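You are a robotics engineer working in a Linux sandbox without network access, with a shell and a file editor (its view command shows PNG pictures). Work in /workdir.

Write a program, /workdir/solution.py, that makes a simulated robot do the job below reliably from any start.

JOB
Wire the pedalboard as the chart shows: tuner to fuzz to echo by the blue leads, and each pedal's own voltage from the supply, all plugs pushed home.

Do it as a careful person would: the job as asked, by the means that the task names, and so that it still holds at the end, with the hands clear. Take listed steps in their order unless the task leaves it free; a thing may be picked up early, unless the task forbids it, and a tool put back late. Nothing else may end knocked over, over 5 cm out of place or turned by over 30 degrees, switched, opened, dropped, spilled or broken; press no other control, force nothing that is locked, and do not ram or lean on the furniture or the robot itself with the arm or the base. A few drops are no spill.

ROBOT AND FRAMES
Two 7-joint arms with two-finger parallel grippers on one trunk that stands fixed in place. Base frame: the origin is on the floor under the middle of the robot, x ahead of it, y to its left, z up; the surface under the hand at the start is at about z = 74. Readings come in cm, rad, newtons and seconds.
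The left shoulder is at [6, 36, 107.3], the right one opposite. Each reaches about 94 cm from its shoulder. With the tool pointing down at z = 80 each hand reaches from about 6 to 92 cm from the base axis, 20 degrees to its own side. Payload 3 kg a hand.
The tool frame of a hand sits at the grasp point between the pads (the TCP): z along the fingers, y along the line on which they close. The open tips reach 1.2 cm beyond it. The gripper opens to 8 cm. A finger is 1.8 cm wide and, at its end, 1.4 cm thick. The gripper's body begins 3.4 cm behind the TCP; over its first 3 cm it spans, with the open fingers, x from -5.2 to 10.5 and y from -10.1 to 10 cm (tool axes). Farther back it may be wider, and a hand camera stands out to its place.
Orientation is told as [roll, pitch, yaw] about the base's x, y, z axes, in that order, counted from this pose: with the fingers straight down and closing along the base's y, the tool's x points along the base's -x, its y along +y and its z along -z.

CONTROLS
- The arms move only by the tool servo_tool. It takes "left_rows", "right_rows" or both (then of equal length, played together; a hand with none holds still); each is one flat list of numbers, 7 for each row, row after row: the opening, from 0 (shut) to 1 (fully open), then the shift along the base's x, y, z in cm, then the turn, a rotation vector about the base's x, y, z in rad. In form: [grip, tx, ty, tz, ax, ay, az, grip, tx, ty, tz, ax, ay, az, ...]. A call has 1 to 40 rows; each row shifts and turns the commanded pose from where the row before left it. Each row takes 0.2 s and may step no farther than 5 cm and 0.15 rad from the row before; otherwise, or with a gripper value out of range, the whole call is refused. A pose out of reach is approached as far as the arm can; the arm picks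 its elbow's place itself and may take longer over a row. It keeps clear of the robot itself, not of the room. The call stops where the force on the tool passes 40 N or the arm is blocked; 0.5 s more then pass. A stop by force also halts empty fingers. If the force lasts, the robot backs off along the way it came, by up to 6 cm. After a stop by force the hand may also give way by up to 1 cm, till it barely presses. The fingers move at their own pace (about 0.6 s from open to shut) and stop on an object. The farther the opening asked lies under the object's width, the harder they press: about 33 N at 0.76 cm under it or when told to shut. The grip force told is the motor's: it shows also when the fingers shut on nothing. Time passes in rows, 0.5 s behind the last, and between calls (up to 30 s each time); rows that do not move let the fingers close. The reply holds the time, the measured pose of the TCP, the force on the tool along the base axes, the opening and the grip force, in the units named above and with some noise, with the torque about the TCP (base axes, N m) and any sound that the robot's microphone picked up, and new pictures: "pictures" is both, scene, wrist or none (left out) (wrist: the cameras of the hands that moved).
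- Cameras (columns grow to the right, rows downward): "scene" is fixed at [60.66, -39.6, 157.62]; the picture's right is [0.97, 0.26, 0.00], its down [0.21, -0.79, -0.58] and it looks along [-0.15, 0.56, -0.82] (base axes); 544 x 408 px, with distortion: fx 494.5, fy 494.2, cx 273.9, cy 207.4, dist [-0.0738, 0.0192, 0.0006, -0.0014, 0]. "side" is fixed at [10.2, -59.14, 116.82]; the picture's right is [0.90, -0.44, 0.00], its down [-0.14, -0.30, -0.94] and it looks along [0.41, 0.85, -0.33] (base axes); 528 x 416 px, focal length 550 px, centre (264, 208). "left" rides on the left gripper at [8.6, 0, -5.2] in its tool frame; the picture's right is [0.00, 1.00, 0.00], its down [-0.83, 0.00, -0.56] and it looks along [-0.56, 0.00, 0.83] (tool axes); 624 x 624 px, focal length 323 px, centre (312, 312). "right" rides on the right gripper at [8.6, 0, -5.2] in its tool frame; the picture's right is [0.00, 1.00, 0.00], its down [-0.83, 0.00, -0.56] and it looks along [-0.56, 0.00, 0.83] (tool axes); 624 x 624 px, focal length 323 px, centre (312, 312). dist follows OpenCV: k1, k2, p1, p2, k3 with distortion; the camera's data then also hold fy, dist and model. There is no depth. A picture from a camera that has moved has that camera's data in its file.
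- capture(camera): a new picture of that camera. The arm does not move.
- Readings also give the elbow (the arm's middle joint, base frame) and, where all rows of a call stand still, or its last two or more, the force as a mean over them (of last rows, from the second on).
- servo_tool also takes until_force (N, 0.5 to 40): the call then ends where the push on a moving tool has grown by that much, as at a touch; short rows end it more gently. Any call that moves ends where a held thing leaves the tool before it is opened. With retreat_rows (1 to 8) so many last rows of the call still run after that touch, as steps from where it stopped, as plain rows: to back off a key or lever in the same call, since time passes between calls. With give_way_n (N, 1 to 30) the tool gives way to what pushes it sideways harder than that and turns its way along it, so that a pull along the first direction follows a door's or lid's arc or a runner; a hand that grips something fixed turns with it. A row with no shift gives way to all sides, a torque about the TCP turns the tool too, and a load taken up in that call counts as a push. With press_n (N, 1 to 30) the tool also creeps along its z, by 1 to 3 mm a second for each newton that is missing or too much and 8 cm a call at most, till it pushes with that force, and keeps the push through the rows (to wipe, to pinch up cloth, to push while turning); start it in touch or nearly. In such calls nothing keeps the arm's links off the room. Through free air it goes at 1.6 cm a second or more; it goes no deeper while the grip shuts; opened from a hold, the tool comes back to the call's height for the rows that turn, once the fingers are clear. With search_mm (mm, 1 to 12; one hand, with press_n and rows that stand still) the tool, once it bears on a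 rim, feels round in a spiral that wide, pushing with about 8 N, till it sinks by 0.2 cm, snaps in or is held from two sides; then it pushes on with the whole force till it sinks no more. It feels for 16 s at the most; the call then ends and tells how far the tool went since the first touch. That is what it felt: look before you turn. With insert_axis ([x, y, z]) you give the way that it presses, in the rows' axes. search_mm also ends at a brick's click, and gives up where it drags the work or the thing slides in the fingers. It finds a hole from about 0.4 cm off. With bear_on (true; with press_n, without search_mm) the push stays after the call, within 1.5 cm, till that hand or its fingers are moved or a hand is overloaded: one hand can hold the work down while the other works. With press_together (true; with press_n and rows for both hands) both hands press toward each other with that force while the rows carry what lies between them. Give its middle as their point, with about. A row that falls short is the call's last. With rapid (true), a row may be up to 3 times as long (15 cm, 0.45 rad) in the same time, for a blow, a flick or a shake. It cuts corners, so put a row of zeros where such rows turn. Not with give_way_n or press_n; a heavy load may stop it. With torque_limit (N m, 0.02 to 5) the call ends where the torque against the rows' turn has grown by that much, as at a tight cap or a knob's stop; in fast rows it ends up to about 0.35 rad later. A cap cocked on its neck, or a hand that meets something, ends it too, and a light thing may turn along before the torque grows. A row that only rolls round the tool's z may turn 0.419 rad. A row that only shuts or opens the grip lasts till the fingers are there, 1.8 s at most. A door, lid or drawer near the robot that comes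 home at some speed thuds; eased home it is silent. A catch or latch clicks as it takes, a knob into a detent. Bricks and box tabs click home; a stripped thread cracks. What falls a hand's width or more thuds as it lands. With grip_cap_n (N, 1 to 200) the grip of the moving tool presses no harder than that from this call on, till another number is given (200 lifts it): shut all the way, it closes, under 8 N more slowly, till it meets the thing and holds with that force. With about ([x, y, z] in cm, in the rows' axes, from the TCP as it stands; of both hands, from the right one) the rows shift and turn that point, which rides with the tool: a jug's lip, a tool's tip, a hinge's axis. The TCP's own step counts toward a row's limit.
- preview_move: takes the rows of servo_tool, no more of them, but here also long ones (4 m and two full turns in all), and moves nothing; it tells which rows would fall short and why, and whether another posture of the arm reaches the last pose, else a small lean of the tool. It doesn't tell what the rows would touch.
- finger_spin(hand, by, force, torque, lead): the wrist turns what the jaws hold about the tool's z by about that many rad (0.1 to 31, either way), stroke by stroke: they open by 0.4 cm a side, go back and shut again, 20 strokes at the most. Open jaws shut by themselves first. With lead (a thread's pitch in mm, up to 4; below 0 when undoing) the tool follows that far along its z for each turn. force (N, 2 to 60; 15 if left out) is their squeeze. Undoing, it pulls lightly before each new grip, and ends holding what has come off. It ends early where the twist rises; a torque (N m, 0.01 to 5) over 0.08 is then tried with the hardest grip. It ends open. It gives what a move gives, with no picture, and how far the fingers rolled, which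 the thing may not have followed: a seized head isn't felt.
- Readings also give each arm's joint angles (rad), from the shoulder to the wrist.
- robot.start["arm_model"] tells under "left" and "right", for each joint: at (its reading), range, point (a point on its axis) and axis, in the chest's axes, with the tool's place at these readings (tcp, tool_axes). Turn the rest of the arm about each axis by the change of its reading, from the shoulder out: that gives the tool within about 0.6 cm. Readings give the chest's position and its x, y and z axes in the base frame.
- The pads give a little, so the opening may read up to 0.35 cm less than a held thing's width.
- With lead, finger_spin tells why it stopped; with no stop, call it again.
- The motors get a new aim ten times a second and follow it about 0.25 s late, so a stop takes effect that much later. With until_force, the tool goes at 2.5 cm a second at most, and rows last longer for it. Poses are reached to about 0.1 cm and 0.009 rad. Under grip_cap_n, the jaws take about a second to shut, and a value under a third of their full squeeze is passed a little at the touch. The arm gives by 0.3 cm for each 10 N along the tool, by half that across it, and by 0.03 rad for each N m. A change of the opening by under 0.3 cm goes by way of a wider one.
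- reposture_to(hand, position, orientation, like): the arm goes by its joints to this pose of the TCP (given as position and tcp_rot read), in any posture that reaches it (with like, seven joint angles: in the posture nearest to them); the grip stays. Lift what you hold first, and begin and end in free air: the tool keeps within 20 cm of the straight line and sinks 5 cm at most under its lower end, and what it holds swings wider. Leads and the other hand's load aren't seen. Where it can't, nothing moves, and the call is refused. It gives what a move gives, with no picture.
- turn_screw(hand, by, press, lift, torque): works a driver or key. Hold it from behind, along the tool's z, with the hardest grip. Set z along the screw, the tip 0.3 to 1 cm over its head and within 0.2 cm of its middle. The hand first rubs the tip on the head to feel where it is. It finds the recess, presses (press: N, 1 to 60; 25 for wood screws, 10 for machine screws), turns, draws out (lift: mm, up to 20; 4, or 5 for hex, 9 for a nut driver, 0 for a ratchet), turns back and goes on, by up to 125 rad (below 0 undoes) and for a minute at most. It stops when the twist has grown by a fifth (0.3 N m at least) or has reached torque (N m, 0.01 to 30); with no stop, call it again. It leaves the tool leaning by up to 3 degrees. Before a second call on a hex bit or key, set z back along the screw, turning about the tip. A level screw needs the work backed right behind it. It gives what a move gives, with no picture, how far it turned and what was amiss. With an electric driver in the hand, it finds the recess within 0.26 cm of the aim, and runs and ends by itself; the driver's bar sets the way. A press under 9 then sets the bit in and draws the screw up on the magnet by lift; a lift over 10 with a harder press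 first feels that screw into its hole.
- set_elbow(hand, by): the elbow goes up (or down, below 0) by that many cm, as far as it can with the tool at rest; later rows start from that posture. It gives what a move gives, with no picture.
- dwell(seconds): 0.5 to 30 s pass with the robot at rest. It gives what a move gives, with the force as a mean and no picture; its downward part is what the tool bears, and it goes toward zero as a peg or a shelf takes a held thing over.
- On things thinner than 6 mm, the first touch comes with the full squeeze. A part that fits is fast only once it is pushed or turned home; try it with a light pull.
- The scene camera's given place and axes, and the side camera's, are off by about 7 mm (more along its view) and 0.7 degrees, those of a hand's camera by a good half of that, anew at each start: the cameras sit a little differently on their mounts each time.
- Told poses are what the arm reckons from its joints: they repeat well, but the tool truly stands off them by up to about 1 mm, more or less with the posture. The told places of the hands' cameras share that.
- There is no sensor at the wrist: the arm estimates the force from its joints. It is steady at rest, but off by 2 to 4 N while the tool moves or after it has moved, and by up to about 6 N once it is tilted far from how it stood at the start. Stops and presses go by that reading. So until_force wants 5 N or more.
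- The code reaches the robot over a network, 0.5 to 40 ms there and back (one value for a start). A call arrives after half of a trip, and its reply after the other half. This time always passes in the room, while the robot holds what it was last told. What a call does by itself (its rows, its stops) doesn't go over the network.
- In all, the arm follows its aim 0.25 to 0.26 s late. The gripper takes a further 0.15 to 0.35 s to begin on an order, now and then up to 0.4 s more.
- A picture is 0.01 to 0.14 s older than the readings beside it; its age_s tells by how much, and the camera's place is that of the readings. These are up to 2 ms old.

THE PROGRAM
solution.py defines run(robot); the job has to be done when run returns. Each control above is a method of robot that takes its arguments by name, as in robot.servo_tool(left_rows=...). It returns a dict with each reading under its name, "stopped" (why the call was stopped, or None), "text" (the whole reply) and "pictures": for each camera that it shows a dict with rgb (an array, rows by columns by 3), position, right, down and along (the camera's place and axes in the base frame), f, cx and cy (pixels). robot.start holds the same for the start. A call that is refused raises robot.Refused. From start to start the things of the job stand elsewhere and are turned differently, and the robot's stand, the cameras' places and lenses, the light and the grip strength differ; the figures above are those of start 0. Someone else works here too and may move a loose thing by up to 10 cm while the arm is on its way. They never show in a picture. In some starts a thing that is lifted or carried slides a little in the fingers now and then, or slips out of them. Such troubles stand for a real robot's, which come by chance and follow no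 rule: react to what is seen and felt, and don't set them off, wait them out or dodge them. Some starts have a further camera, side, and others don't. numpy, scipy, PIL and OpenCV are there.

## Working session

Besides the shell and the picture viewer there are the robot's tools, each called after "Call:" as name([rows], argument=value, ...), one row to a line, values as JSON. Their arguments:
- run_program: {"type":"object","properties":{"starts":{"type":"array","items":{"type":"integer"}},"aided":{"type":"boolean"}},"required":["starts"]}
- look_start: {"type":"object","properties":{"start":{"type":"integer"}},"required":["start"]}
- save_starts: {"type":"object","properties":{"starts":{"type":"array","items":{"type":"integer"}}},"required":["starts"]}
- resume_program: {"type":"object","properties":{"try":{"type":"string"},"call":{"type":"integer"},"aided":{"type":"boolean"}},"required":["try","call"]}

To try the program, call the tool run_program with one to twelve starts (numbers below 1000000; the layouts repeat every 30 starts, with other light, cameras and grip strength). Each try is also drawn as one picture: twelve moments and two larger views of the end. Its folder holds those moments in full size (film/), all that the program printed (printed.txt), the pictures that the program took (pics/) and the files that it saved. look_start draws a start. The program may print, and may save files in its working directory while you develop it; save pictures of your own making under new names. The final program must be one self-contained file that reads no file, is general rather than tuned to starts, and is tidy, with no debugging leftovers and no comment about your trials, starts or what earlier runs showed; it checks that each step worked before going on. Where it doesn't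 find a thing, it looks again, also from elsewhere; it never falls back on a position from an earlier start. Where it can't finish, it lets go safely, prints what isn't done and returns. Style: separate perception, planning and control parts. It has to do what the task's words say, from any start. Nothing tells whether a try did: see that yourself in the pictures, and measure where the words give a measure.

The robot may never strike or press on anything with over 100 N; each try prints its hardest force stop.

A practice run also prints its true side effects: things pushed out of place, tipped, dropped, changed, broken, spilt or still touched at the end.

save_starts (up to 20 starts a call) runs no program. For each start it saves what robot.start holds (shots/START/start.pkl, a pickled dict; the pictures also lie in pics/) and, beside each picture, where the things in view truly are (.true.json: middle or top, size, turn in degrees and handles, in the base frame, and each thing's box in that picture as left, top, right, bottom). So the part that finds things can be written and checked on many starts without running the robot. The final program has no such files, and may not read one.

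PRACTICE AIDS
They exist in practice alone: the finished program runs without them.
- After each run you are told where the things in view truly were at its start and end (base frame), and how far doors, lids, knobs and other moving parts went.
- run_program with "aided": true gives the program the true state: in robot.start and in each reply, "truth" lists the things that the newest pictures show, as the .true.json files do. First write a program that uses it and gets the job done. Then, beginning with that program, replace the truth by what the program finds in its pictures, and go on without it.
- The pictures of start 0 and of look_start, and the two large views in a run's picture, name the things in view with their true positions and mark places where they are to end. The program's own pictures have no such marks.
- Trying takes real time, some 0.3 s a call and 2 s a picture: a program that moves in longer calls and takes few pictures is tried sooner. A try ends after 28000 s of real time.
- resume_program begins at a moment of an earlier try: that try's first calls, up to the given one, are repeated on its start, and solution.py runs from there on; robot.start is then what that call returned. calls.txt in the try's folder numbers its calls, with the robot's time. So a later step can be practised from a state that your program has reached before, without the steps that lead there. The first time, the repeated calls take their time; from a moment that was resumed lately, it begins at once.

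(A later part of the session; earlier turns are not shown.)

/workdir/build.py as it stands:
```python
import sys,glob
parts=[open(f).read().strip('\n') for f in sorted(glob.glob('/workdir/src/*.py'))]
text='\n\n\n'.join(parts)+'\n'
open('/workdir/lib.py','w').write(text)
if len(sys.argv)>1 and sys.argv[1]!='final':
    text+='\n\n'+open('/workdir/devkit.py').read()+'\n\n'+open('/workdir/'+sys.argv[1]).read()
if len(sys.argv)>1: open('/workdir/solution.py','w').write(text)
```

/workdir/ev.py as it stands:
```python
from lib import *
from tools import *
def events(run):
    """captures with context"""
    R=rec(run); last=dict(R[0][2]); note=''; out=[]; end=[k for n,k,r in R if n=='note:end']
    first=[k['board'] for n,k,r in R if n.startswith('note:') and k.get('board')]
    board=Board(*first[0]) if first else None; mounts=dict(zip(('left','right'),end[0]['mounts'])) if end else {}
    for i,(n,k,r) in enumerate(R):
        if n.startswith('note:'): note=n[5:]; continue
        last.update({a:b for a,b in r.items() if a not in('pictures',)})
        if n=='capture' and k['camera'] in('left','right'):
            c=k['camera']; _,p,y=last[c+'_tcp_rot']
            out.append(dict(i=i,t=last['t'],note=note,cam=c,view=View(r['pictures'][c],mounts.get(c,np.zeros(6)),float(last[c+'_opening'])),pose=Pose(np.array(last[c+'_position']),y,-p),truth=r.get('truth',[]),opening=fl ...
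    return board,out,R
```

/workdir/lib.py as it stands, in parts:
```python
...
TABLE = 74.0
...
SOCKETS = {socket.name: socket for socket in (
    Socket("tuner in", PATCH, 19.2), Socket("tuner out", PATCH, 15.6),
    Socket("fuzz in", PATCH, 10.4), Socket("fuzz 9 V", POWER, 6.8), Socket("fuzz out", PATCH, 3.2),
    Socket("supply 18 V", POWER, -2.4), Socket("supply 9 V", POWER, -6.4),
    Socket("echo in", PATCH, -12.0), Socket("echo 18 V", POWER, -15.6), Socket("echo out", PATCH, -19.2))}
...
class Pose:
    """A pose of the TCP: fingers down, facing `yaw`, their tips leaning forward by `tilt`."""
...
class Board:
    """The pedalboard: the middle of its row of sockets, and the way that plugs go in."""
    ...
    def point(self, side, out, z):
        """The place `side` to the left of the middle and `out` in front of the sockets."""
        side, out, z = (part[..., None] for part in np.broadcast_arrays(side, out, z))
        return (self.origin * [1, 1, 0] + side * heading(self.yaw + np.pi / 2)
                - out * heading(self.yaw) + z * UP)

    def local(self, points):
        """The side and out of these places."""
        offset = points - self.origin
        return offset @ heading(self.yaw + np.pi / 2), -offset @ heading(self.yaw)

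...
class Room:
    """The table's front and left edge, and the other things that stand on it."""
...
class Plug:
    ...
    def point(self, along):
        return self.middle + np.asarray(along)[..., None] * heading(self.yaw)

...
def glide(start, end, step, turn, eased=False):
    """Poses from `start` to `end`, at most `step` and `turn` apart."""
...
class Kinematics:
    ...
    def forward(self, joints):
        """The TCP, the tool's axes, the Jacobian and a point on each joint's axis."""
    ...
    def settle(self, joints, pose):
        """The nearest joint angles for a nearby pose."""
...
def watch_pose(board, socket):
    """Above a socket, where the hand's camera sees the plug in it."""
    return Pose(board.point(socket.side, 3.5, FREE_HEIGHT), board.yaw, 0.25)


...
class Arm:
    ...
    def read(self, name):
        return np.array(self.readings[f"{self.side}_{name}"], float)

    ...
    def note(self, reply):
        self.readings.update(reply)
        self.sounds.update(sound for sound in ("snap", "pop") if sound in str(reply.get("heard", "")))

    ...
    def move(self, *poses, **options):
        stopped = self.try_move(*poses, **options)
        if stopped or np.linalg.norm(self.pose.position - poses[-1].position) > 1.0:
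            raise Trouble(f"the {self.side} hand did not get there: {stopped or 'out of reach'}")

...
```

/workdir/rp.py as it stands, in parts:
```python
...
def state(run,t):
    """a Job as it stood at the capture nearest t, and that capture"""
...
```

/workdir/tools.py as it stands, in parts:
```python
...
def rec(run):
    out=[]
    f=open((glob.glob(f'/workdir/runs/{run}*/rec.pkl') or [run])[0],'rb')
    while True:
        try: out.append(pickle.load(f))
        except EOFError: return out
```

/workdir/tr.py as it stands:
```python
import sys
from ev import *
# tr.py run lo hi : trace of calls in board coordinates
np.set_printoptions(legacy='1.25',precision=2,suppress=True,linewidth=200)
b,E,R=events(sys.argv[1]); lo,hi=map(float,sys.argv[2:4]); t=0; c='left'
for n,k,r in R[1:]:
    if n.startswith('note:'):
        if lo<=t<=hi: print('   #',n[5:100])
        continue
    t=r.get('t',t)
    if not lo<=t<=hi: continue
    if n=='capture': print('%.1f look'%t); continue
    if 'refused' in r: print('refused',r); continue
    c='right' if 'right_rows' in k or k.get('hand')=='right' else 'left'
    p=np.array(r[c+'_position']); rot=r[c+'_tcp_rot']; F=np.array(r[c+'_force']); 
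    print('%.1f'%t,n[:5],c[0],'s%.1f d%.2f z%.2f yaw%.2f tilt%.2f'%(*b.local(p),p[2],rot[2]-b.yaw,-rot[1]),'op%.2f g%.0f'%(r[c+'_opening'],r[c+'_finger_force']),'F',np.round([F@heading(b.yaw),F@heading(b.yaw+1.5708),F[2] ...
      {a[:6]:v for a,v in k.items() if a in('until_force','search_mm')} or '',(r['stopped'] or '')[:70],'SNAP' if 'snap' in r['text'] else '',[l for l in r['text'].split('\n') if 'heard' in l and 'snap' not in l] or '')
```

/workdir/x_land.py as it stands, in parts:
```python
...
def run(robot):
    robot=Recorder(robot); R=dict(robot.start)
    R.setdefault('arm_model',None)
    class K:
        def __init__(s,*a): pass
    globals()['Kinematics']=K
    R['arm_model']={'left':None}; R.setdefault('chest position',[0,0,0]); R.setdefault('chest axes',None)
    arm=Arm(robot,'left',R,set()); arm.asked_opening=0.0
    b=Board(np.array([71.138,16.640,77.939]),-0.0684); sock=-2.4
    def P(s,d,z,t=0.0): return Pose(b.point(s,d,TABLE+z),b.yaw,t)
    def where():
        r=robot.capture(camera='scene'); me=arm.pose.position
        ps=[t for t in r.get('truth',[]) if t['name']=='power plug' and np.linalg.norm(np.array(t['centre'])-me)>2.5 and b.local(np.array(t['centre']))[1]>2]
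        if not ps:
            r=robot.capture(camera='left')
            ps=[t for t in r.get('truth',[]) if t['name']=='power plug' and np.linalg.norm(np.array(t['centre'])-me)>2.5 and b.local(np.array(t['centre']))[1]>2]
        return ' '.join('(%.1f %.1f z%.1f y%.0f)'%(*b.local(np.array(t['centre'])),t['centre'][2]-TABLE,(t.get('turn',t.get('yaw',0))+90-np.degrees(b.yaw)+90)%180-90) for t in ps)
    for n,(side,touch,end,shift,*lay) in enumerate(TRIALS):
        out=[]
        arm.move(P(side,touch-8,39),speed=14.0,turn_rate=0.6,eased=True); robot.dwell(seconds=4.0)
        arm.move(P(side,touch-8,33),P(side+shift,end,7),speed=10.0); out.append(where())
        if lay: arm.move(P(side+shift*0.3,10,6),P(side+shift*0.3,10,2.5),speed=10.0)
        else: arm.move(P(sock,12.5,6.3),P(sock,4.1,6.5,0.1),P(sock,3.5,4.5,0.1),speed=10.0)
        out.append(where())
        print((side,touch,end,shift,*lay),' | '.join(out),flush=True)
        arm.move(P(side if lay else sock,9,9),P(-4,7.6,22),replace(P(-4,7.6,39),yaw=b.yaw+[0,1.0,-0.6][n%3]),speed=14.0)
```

View /workdir/tmp/a.png

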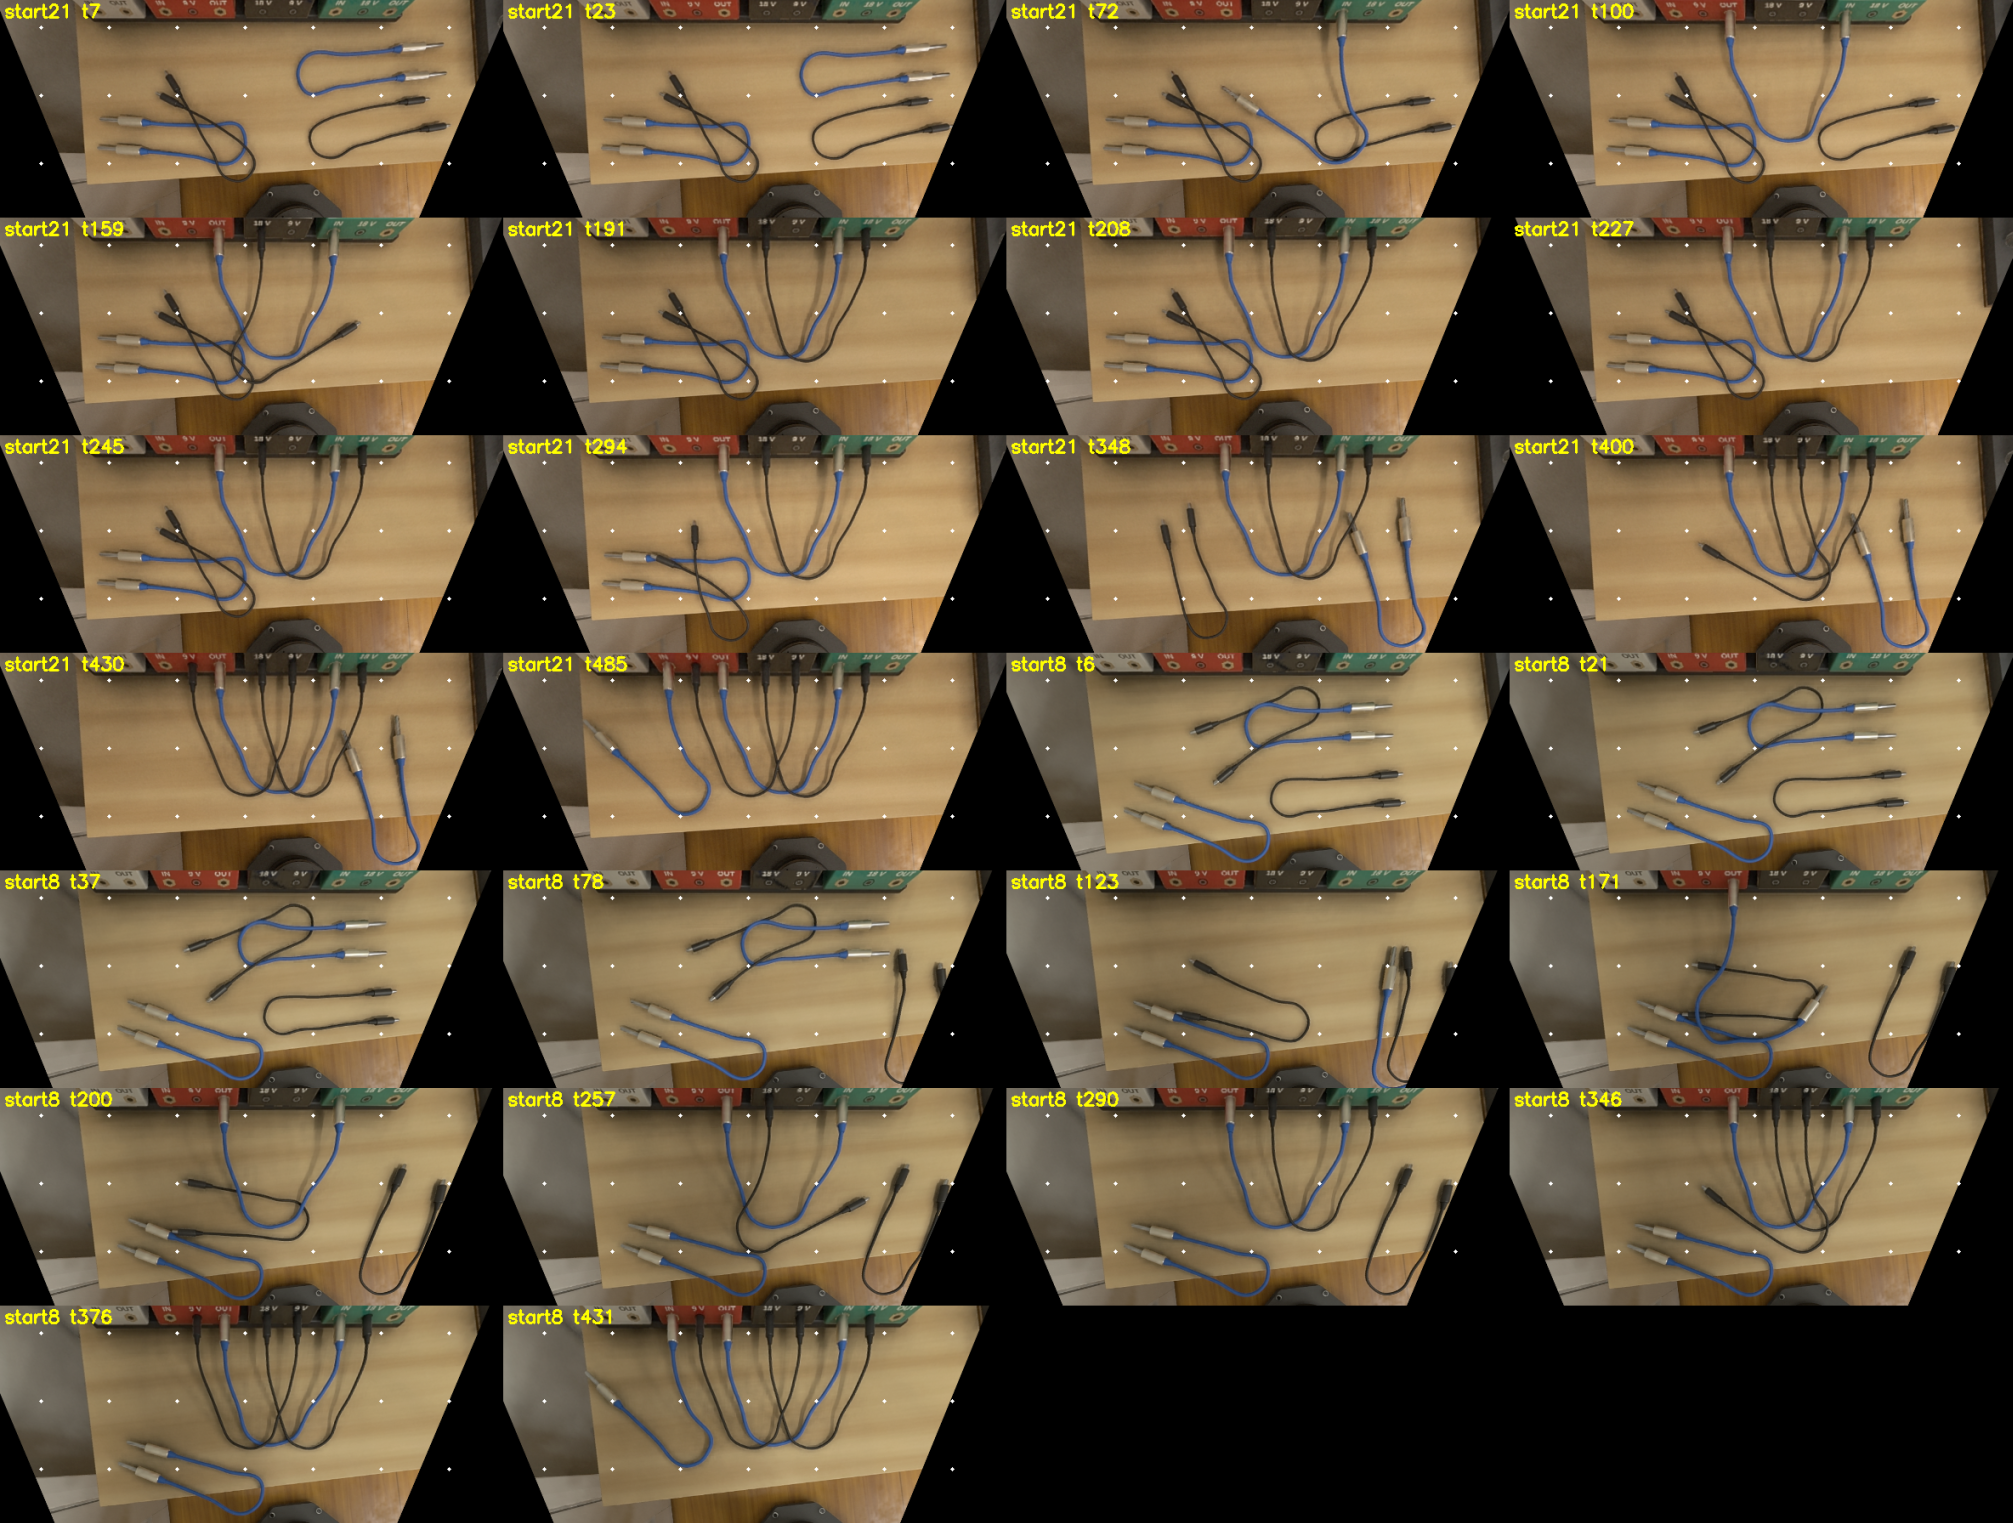

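```bash
cd /workdir; grep -n -E " 4(7[5-9]|8[0-9])\.[0-9] s" runs/027_start16/calls.txt; python - <<'E'
from ev import *
b,E,R=events('027_start16'); print(b.origin.round(3).tolist(),b.yaw)
b2,E,R=events('027_start14')
for e in E:
    if 650<e['t']<662:
        r=R[e['i']][2]; print(e['t'],[('%.1f %.1f'%b2.local(np.array(t['centre'])),t['centre'][2]) for t in r['truth'] if t['name']=='power plug'])
s=open('x_land.py').read()
s=s.replace("np.array([71.138,16.640,77.939]),-0.0684","np.array(%s),%.4f"%(b.origin.round(3).tolist(),b.yaw))
s=s[:s.index("    for n,(side")]+'''    T=[('base',8,[(19.5,7,4.8)],10),('slow',8,[(19.5,7,4.8)],4),('arc',8,[(17,25,1),(22,16,3),(21,7,4.8)],10),('arcslow',8,[(17,25,1),(22,16,3),(21,7,4.8)],5),
       ('out',11,[(22,7,4.8)],10),('outslow',11,[(22,7,4.8)],4),('wide',8,[(19.5,7,11)],7),('arc2',8,[(20,24,2),(26,14,4),(22,7,4.8)],7)]
    for name,hang,way,speed in T:
        out=[]; side=-14.3
        arm.move(P(side,hang,40.5,0.5),speed=14.0,turn_rate=0.6,eased=True); robot.dwell(seconds=4.0)
        if name=='base': out.append(where())
        arm.move(P(side,hang,33,0.5),*[P(side+a,d,z,0.5*(z-7)/26) for d,z,a in way],speed=speed); out.append(where())
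        arm.move(P(sock,12.5,6.3),P(sock,4.1,6.5,0.1),P(sock,3.5,4.5,0.1),speed=10.0); out.append(where())
        print(name,' | '.join(out),flush=True)
        arm.move(P(sock,9,9),P(-4,9,22,0.2),P(-4,9,40,0.5),speed=14.0)
'''
open('x_land16.py','w').write(s)
E
python build.py x_land16.py
```

```text
217:217 475.9 s servo_tool
218:218 480.0 s servo_tool
219:219 484.5 s dwell
220:220 488.9 s servo_tool
[77.717, 8.799, 77.941] -0.05785796483916876
657.4 [('6.8 1.3', 77.8), ('-6.4 1.3', 77.8), ('20.0 29.2', 47.3), ('21.0 19.0', 74.6)]
659.5 [('6.8 1.3', 77.8), ('-6.4 1.3', 77.8), ('20.0 29.2', 47.3), ('21.0 19.0', 74.6)]
```

```bash
cd /workdir; cat > tmp/cordlays.py <<'E'
import sys; sys.path.insert(0,'/workdir')
from ev import *
import glob,os
for run in sys.argv[1:]:
    b,E,R=events(run); note=None; room=Room([e['view'] for e in E[:3]],b); seen=[]
    for i,(n,k,r) in enumerate(R):
        if n.startswith('note:'):
            if n.startswith('note:Taking'): note=n[5:] if 'cord' in n else None; low=None; grasp=None; before=seen
            if n.startswith('note:Trouble'): note=None
            continue
        if not r or 'refused' in r: continue
        if n=='capture': seen=r.get('truth',[])
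        if note is None: continue
        c='right' if 'right' in note else 'left'
        if n=='servo_tool' and r[c+'_opening']<0.7:
            low=np.array(r[c+'_position']); yaw=r[c+'_tcp_rot'][2]-b.yaw; t=r['t']
            if grasp is None: grasp=low; gy=yaw
        if n=='capture' and low is not None:
            kind='patch plug' if 'blue' in note else 'power plug'
            old=[np.array(x['centre']) for x in before if x['name']==kind]
            P=[np.array(x['centre']) for x in r.get('truth',[]) if x['name']==kind]
            P=[p for p in P if min([np.linalg.norm(p-o) for o in old]+[9])>1.5 and abs(p[2]-77.8)>0.3]
            hs,hd=b.local(low); left=b.local(np.array([b.point(20,10,0)[0],room.left,0]))[0]
            print(run[:3]+run[9:],'t%.0f'%t,kind[:5],'hand (%.1f,%.1f) turn %.1f edge %.0f |'%(hs,hd,yaw,left),' '.join('(%+.1f,%.1f%s)'%(b.local(p)[0]-hs,b.local(p)[1],' LOW' if p[2]<73 else '') for p in P)); note=None
E
python tmp/cordlays.py 020_start1 020_start3 020_start5 027_start6 027_start8 027_start11 027_start14 027_start16
```

```text
0201 t48 power hand (-24.2,25.7) turn -0.9 edge 26 | (+0.3,10.3) (-5.8,10.1)
0201 t225 power hand (18.5,26.1) turn -1.6 edge 26 | (+4.3,9.2) (-0.3,10.8)
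0203 t53 patch hand (20.4,27.4) turn -1.1 edge 27 | (-5.6,10.1) (+7.1,11.6)
0205 t91 patch hand (11.8,27.5) turn -1.2 edge 30 | (+1.4,10.5) (-6.4,11.1)
0205 t206 patch hand (19.7,27.7) turn 1.7 edge 30 | (+0.6,10.0) (-3.0,10.3)
0276 t372 power hand (2.1,19.0) turn -2.1 edge 31 | (+6.6,15.4) (-2.3,4.1)
0278 t116 patch hand (-22.9,27.3) turn 2.1 edge 23 | (+2.7,10.9) (-8.4,12.3)
02711 t54 patch hand (-19.9,27.6) turn 1.5 edge 29 | (+1.6,9.4) (-7.5,11.9)
02714 t98 power hand (15.9,24.9) turn -2.2 edge 26 | (+5.8,10.2) (-0.5,9.4)
02714 t137 power hand (-20.9,26.1) turn -1.8 edge 26 | (+4.7,10.3) (-4.1,10.7)
02714 t174 power hand (12.9,26.4) turn 1.5 edge 26 | (+4.1,9.5) (-6.3,10.9)
02714 t288 patch hand (15.0,27.8) turn -1.7 edge 26 | (+5.3,10.5) (-5.5,11.0)
02714 t389 patch hand (15.0,27.8) turn -1.6 edge 26 | (-6.3,10.9)
02714 t646 power hand (22.3,25.9) turn 1.2 edge 26 | (-2.2,29.2 LOW) (-1.2,19.0)
02714 t764 power hand (20.5,26.2) turn -1.4 edge 26 | (+2.5,9.5) (-7.5,12.3)
02714 t822 power hand (21.1,26.1) turn -1.7 edge 26 | (+4.3,10.3) (-0.8,11.7)
02716 t56 patch hand (-14.0,27.7) turn 1.5 edge 33 | (+4.6,10.4) (-4.6,10.5)
```

Call:
resume_program(try="027_start16", call=217, aided=true)

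```text
start 16: the program ran to its end; ended at 638 s after 60 calls; force stops 0; side effects: pb power2 a is still touched; picture: runs/028_start16/film.png
truly, at the start (base frame, cm): blue patch lead middle [60.5, 10.0, 74.9]; patch plug middle [58.8, 21.4, 74.7], turned -4.0 degrees; patch plug middle [62.8, 21.2, 74.7], turned -3.0 degrees; blue patch lead middle [70.1, 2.9, 74.3]; patch plug middle [72.7, -8.4, 74.7], turned -177.0 degrees; patch plug middle [68.5, -8.6, 74.7], turned -177.0 degrees; black power lead middle [70.4, 28.4, 74.3]; power plug middle [68.9, 38.8, 74.5], turned -3.0 degrees; power plug middle [73.1, 38.6, 74.5], turned -3.0 degrees; black power lead middle [64.5, 14.5, 74.3]; power plug middle [62.4, 4.2, 74.5], turned 157.0 degrees; power plug middle [58.6, 5.8, 74.5], turned 157.0 degrees; door lever middle [43.9, 55.1, 102.1], turned to -0.0 degrees (shut 0.0, open 40.0); fuse middle [67.5, -18.4, 76.0], turned -90.0 degrees; pilot bulb middle [67.5, -23.6, 76.5], turned -90.0 degrees; small valve middle [73.4, -18.4, 78.2], turned -30.0 degrees
truly, at the end (base frame, cm): blue patch lead middle [67.0, 22.4, 76.1]; patch plug middle [78.3, 24.5, 77.8], turned -94.0 degrees; patch plug middle [78.0, 19.3, 77.8], turned -94.0 degrees; blue patch lead middle [66.5, 5.4, 76.1]; patch plug middle [77.6, 12.1, 77.8], turned -93.0 degrees; patch plug middle [76.6, -3.1, 77.8], turned -94.0 degrees; black power lead middle [64.8, 7.1, 97.2]; power plug middle [69.4, 5.2, 113.4], turned -94.0 degrees; power plug middle [65.4, 6.4, 78.8], turned 94.0 degrees; black power lead middle [67.3, 9.0, 76.1]; power plug middle [76.3, 2.5, 77.8], turned 87.0 degrees; power plug middle [77.2, 15.7, 77.8], turned 86.0 degrees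; pedalboard middle [84.0, 8.5, 77.9], turned -94.0 degrees; rectifier valve middle [79.2, -18.4, 79.4], turned -65.0 degrees; small valve middle [73.4, -18.4, 78.2], turned -30.0 degrees; wiring chart middle [100.5, 5.1, 87.7], turned -97.0 degrees
truly, parts that move: door lever turns from 0 (shut) to 40 (open) degrees: -0 at the start, -0 to -0 on the way, -0 at the end; door turns from 0 (shut) to 100 (open) degrees: 0 at the start, 0 to 0 on the way, 0 at the end
base (-14.9 13.2 z5.5 y9) | (-15.4 11.7 z0.6 y0) | (-15.3 11.5 z0.6 y-45)
slow (-16.3 11.5 z0.6 y-3) | (-16.1 11.4 z0.6 y-46)
arc (-14.7 15.6 z0.6 y-2) | (-15.5 15.0 z0.6 y-60)
arcslow (-14.8 15.5 z0.6 y-4) | (-15.5 14.8 z0.6 y-59)
out (-15.4 16.2 z0.6 y-6) | (-16.0 15.7 z0.6 y-63)
outslow (-15.5 16.1 z0.6 y-6) | (-16.1 15.6 z0.6 y-63)
wide (-16.0 12.1 z0.6 y-21) | (-16.0 11.8 z0.6 y-48)
arc2 (-14.6 15.8 z0.6 y-3) | (-15.5 15.1 z0.6 y-61)
```

```bash
cd /workdir; python tr.py 027_start16 470 493 | cut -c1-110; python tr.py 027_start16 582 594 | cut -c1-110; python - <<'E'
from ev import *
R=rec('028_start16'); b=Board(np.array([77.717, 8.799, 77.941]),-0.0579)
for n,k,r in R[1:9]:
    if n=='servo_tool': print(n,r['t'],np.round(b.local(np.array(r['left_position'])),1),r['left_position'][2],r['left_tcp_rot'],len(k['left_rows'])//7)
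b,E,R=events('027_start16')
for n,k,r in R:
    if n=='servo_tool' and 484<r['t']<491: print(np.round(np.reshape(k['left_rows'],(-1,7)),2)[[0,2,4,5,-1]],len(k['left_rows'])//7)
E
```

```text
473.4 servo l s14.6 d13.84 z109.62 yaw1.44 tilt0.47 op0.96 g21 F [ 2 -1 -1] {'until_': 8.0}   
475.9 servo l s13.6 d14.10 z114.49 yaw1.44 tilt0.50 op0.96 g21 F [ 0  0 -2] {'until_': 8.0}   
480.0 servo l s-14.3 d7.98 z114.53 yaw0.00 tilt0.50 op0.96 g21 F [ 2  1 -2]    
484.5 dwell l s-14.3 d7.99 z114.53 yaw0.00 tilt0.50 op0.96 g21 F [ 2  1 -2]    
488.9 servo l s-9.6 d19.57 z80.99 yaw-0.01 tilt0.00 op0.96 g21 F [ 2  2 -1]    
490.6 servo l s-2.4 d12.49 z80.34 yaw0.00 tilt-0.00 op0.96 g20 F [ 2  0 -1]    
490.6 look
585.6 dwell l s21.4 d5.53 z112.99 yaw0.00 tilt-0.00 op0.96 g21 F [ 2  1 -2]    
589.7 servo l s26.1 d19.40 z81.06 yaw-0.01 tilt0.01 op0.96 g21 F [2 1 0]    
591.6 servo l s26.2 d10.01 z79.04 yaw0.00 tilt0.00 op0.96 g21 F [ 1 -1  0]    
servo_tool 480.1 [-14.3   8. ] 114.45 [0.002, -0.503, -0.063] 18
servo_tool 488.9 [-9.6 19.5] 81.13 [0.002, -0.002, -0.059] 19
servo_tool 492.0 [-2.3  3.5] 78.43 [0.0, -0.103, -0.054] 13
servo_tool 495.6 [-4.  9.] 113.96 [0.0, -0.494, -0.056] 15
[[ 0.   -0.01 -0.01 -1.88  0.    0.    0.  ]
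 [ 0.   -0.01 -0.01 -1.88  0.    0.   -0.  ]
 [ 0.   -0.75  0.36 -1.73  0.    0.03  0.  ]
 [ 0.   -0.75  0.36 -1.73  0.    0.03  0.  ]
 [ 0.   -0.75  0.36 -1.73  0.    0.03 -0.  ]] 19
[[ 0.    1.25  1.13 -0.11 -0.    0.    0.  ]
 [ 0.    1.25  1.13 -0.11  0.    0.    0.  ]
 [ 0.    1.25  1.13 -0.12  0.    0.    0.  ]
 [ 0.    1.25  1.13 -0.11  0.    0.    0.  ]
 [ 0.    1.25  1.13 -0.11  0.    0.    0.  ]] 6
```

```bash
cd /workdir; python - <<'E'
from ev import *
b,E,R=events('027_start16')
calls=[(n,k) for n,k,r in R if r and 't' in r and 476<r['t']<491 and n!='capture']
print([(n,len(k.get('left_rows',[]))//7) for n,k in calls])
s=open('x_land16.py').read()
s=s[:s.index("    T=[")]+'''    for n,k in %r:
        arm.note(getattr(robot,n)(**k)); print(n,R['t'],where(),flush=True)
'''%calls
open('x_same.py','w').write(s)
E
python build.py x_same.py; python v.py 027_start16:490.6,591.6 scale=0.8 cols=2
```

```text
[('servo_tool', 18), ('dwell', 0), ('servo_tool', 19), ('servo_tool', 6)]
```

Call:
resume_program(try="027_start16", call=217, aided=true)

```text
start 16: the program ran to its end; ended at 491 s after 8 calls; force stops 0; side effects: pb power2 a is still touched; picture: runs/029_start16/film.png
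truly, at the start (base frame, cm): blue patch lead middle [60.5, 10.0, 74.9]; patch plug middle [58.8, 21.4, 74.7], turned -4.0 degrees; patch plug middle [62.8, 21.2, 74.7], turned -3.0 degrees; blue patch lead middle [70.1, 2.9, 74.3]; patch plug middle [72.7, -8.4, 74.7], turned -177.0 degrees; patch plug middle [68.5, -8.6, 74.7], turned -177.0 degrees; black power lead middle [70.4, 28.4, 74.3]; power plug middle [68.9, 38.8, 74.5], turned -3.0 degrees; power plug middle [73.1, 38.6, 74.5], turned -3.0 degrees; black power lead middle [64.5, 14.5, 74.3]; power plug middle [62.4, 4.2, 74.5], turned 157.0 degrees; power plug middle [58.6, 5.8, 74.5], turned 157.0 degrees; door lever middle [43.9, 55.1, 102.1], turned to -0.0 degrees (shut 0.0, open 40.0); fuse middle [67.5, -18.4, 76.0], turned -90.0 degrees; pilot bulb middle [67.5, -23.6, 76.5], turned -90.0 degrees; small valve middle [73.4, -18.4, 78.2], turned -30.0 degrees
truly, at the end (base frame, cm): blue patch lead middle [67.0, 22.4, 76.1]; patch plug middle [78.3, 24.5, 77.8], turned -94.0 degrees; patch plug middle [78.0, 19.3, 77.8], turned -94.0 degrees; blue patch lead middle [66.5, 5.4, 76.1]; patch plug middle [77.6, 12.1, 77.8], turned -93.0 degrees; patch plug middle [76.6, -3.1, 77.8], turned -94.0 degrees; black power lead middle [55.9, 2.1, 75.4]; power plug middle [65.5, 7.1, 79.4], turned -93.0 degrees; power plug middle [65.5, -5.8, 74.6], turned -109.0 degrees; black power lead middle [67.3, 9.0, 76.1]; power plug middle [76.3, 2.5, 77.8], turned 87.0 degrees; power plug middle [77.2, 15.7, 77.8], turned 86.0 degrees; pedalboard middle [84.0, 8.5, 77.9], turned -94.0 degrees; fuse middle [67.5, -18.4, 76.0], turned -90.0 degrees; small valve middle [73.4, -18.4, 78.2], turned -30.0 degrees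; rectifier valve middle [79.2, -18.4, 79.4], turned -65.0 degrees
truly, parts that move: door lever turns from 0 (shut) to 40 (open) degrees: -0 at the start, -0 to -0 on the way, -0 at the end
servo_tool 480.2 (-9.9 13.6 z5.7 y4)
dwell 484.8 (-14.9 13.2 z5.5 y8)
servo_tool 489.1 (-15.6 11.1 z0.6 y2)
servo_tool 490.8 (-15.3 11.4 z0.6 y-16)
```

View /workdir/tmp/a.png

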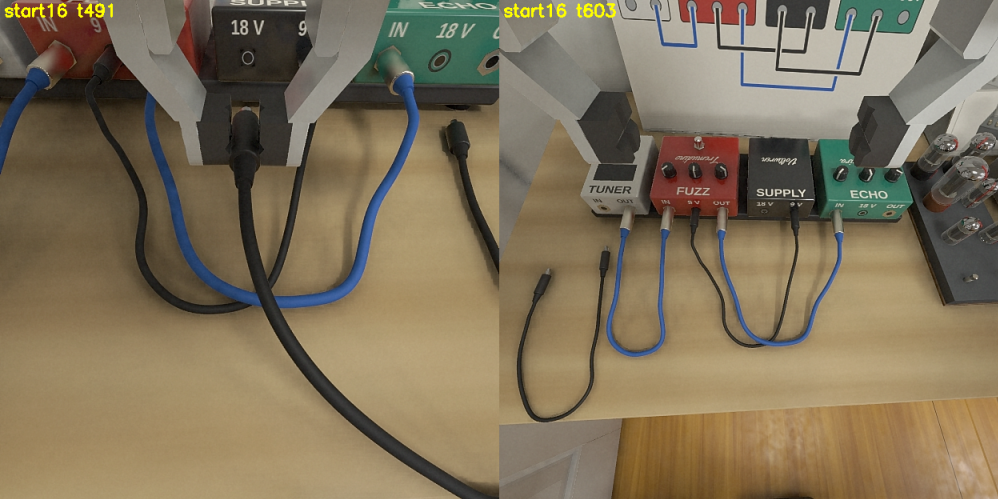

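```bash
cd /workdir; python - <<'E'
from rp import *
b,E,R=events('027_start16')
job,e=state('027_start16',784.6)
for n,k,r in R:
    if r and 'refused' not in r: job.readings.update({a:v for a,v in r.items() if a!='pictures'})
a=job.left; K=a.kinematics; q=a.read('joint angles'); print(q,K.limits.T,a.read('elbow'))
start=a.pose; print(start)
tcp,ax,J,pts=K.forward(q); print(tcp,np.linalg.norm(pts[4]-K.shoulder),pts[3])
for end in (Pose(np.array([42.0,32.0,TABLE+37]),0.0),watch_pose(b,SOCKETS['tuner out'])):
    j=q
    for pose in glide(start,end,8.0,0.4):
        j=K.settle(j,pose); tcp,_,_,pts=K.forward(j); print(j,'%.2f %.1f %.1f'%(np.linalg.norm(tcp-pose.position),np.linalg.norm(pts[4]-K.shoulder),pts[3,1]-K.shoulder[1]))
    print()
E
python tr.py 027_start21 218 222 | cut -c1-200; python - <<'E'
from ev import *
b,E,R=events('027_start21')
for n,k,r in R:
    if r and 't' in r and 218<r['t']<221.5: print(r['t'],r['right_joint angles'],r['right_elbow'],r['left_elbow'],r['left_position'],r['text'][:300])
E
```

```text
[ 0.48  1.12  0.16  0.84 -0.21  1.1   0.58] [[-2.86 -1.73 -2.86  0.1  -2.86 -0.58 -3.65]
 [ 2.86  1.73  2.86  3.04  2.86  3.12  2.08]] [ 33.7   19.89 113.6 ]
Pose(position=array([75.18, -6.56, 86.91]), yaw=-0.058, tilt=0.098)
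[75.2  -6.58 86.9 ] 70.69559905526421 [ 33.74  19.92 113.6 ]
[ 0.39  0.77  0.18  1.41 -0.21  0.91  0.59] 0.78 64.2 -12.0
[ 0.33  0.56  0.2   1.67 -0.18  0.86  0.57] 0.01 59.4 -9.2
[ 0.26  0.35  0.22  1.91 -0.14  0.83  0.52] 0.01 54.1 -6.5
[ 0.2   0.15  0.23  2.11 -0.07  0.84  0.44] 0.01 49.2 -4.3
[ 0.15 -0.05  0.22  2.27 -0.    0.88  0.35] 0.01 44.9 -2.7
[ 0.11 -0.24  0.18  2.4   0.04  0.96  0.25] 0.01 41.3 -1.5
[ 0.09 -0.43  0.12  2.49  0.06  1.07  0.16] 0.01 38.5 -0.5
[ 0.05 -0.61  0.05  2.55  0.03  1.2   0.08] 0.01 36.7 0.2

[ 0.36  0.87  0.16  1.31 -0.23  0.85  0.54] 0.52 65.7 -11.6
[ 0.26  0.76  0.15  1.52 -0.23  0.71  0.47] 0.02 62.2 -8.3
[ 0.15  0.67  0.14  1.69 -0.23  0.58  0.37] 0.01 59.0 -5.0
[ 0.03  0.62  0.14  1.81 -0.22  0.48  0.26] 0.01 56.6 -1.9

218.9 servo r s-6.0 d12.01 z88.01 yaw0.10 tilt0.25 op8.00 g0 F [ 2 -1  0]    
218.9 look
220.9 servo r s2.2 d17.93 z87.27 yaw0.60 tilt0.05 op2.36 g0 F [ 1 -1  0]    
   # Trouble: the right hand did not get there: out of reach
218.9 [0.656, 0.438, 0.278, 2.053, -0.579, 0.583, 1.339] [20.9, -21.7, 132.5] [-5.51, 35.6, 137.91] [41.94, 31.95, 111.0] t: 218.9
left_position: [41.94, 31.95, 111.0]
left_tcp_rot: [0.002, 0.0, -0.002]
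left_force: [0.0, 0.6, 1.4]
left_torque: [0.15, 0.01, 0.04]
left_opening: 8.0
left_finger_force: 0.0
left_joint angles: [0.021, -0.614, 0.08, 2.553, 0.047, 1.201, 0.068]
left_elbow: [-5.51, 35.6, 137.91]
right_position:
220.9 [0.614, 0.621, 0.487, 1.813, -0.443, 0.766, 0.801] [23.6, -18.79, 128.81] [-5.51, 35.6, 137.91] [41.94, 31.96, 111.0] t: 220.9
left_position: [41.94, 31.96, 111.0]
left_tcp_rot: [0.002, -0.002, -0.002]
left_force: [0.6, 0.7, 0.5]
left_torque: [0.13, -0.03, 0.03]
left_opening: 8.0
left_finger_force: 0.0
left_joint angles: [0.021, -0.614, 0.08, 2.553, 0.047, 1.201, 0.068]
left_elbow: [-5.51, 35.6, 137.91]
right_posit
```

```bash
cd /workdir; python tr.py 027_start16 115 148 | cut -c1-120; python rp.py 027_start16:118; python v.py 027_start16:116-146 scale=0.8 cols=3
```

```text
118.8 servo l s-2.5 d16.72 z87.03 yaw-1.93 tilt-0.00 op4.00 g0 F [ 3  0 -2]    
118.8 look
120.2 servo l s2.8 d15.28 z80.06 yaw-1.91 tilt0.00 op4.00 g0 F [1 1 0]    
123.8 servo l s2.7 d15.31 z75.35 yaw-1.91 tilt-0.00 op4.00 g0 F [1 0 0] {'until_': 8.0}   
124.9 servo l s2.7 d15.33 z75.24 yaw-1.91 tilt-0.00 op1.28 g21 F [1 0 0]    
126.5 servo l s2.7 d15.34 z87.08 yaw-1.91 tilt-0.00 op1.28 g21 F [ 1  1 -1]    
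129.9 servo l s10.5 d12.56 z86.85 yaw-0.01 tilt-0.00 op1.28 g21 F [ 2  2 -2]    
131.3 servo l s10.4 d12.48 z80.28 yaw0.01 tilt-0.01 op1.28 g21 F [ 1  0 -2]    
131.3 look
132.5 servo l s10.5 d12.54 z79.44 yaw0.00 tilt0.07 op1.28 g21 F [2 1 0]    
132.5 look
   #   hold [-1.84 -0.    0.26  0.07  0.48]
134.8 servo l s10.5 d6.35 z78.24 yaw-0.00 tilt0.07 op1.28 g22 F [0 2 2]    
138.9 servo l s10.5 d1.69 z77.90 yaw-0.00 tilt0.06 op1.28 g21 F [-18   2   3] {'until_': 19.0}  SNAP 
   #   push True -0.69 -1.41
140.4 servo l s10.5 d1.69 z77.92 yaw-0.00 tilt0.06 op2.18 g0 F [ 1  1 -2]    
141.9 servo l s10.5 d1.15 z87.03 yaw-0.00 tilt0.07 op2.18 g0 F [-1  0  0]    
146.0 servo l s10.5 d1.19 z96.09 yaw-0.00 tilt0.07 op7.97 g0 F [ 0  1 -1] {'until_': 7.0}   
147.5 servo l s-0.0 d11.97 z101.01 yaw-0.01 tilt-0.15 op7.97 g0 F [ 0 -1  0]    
147.5 look
027_start16 118 ['tuner out']
   blue s0.9 d14.9 y-1.39 q0.72 ['y-1.74 t0.00 o3.4 c1.2', 'y-2.09 t0.00 o4.6 c1.3', 'y-1.92 t0.00 o4.0 c1.3']
   black s-4.3 d19.0 y-1.97 q0.95 ['y-1.45 t0.00 o3.6 c1.2', 'y-1.62 t0.00 o3.1 c1.2', 'y-1.45 t0.00 o3.6 c1.3']
   black s-5.4 d14.7 y-2.10 q0.86 ['y-2.27 t0.00 o2.7 c0.3', 'y-2.10 t0.00 o2.4 c0.3', 'y-1.92 t0.00 o2.7 c0.4']
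   black s4.9 d9.3 y1.13 q0.58 ['y0.61 t0.00 o3.6 c1.3', 'y0.61 t0.00 o3.6 c1.4', 'y0.43 t0.00 o4.2 c1.5']
   black s1.3 d16.4 y1.11 q0.57 ['y0.23 t0.00 o5.1 c1.7', 'y0.23 t0.00 o5.1 c2.6', 'y0.41 t0.00 o3.6 c3.8']
   black s4.9 d14.8 y1.76 q0.51 ['y0.89 t0.00 o5.1 c5.4', 'y0.89 t0.00 o5.1 c5.6', 'y1.24 t0.00 o3.6 c5.8']
```

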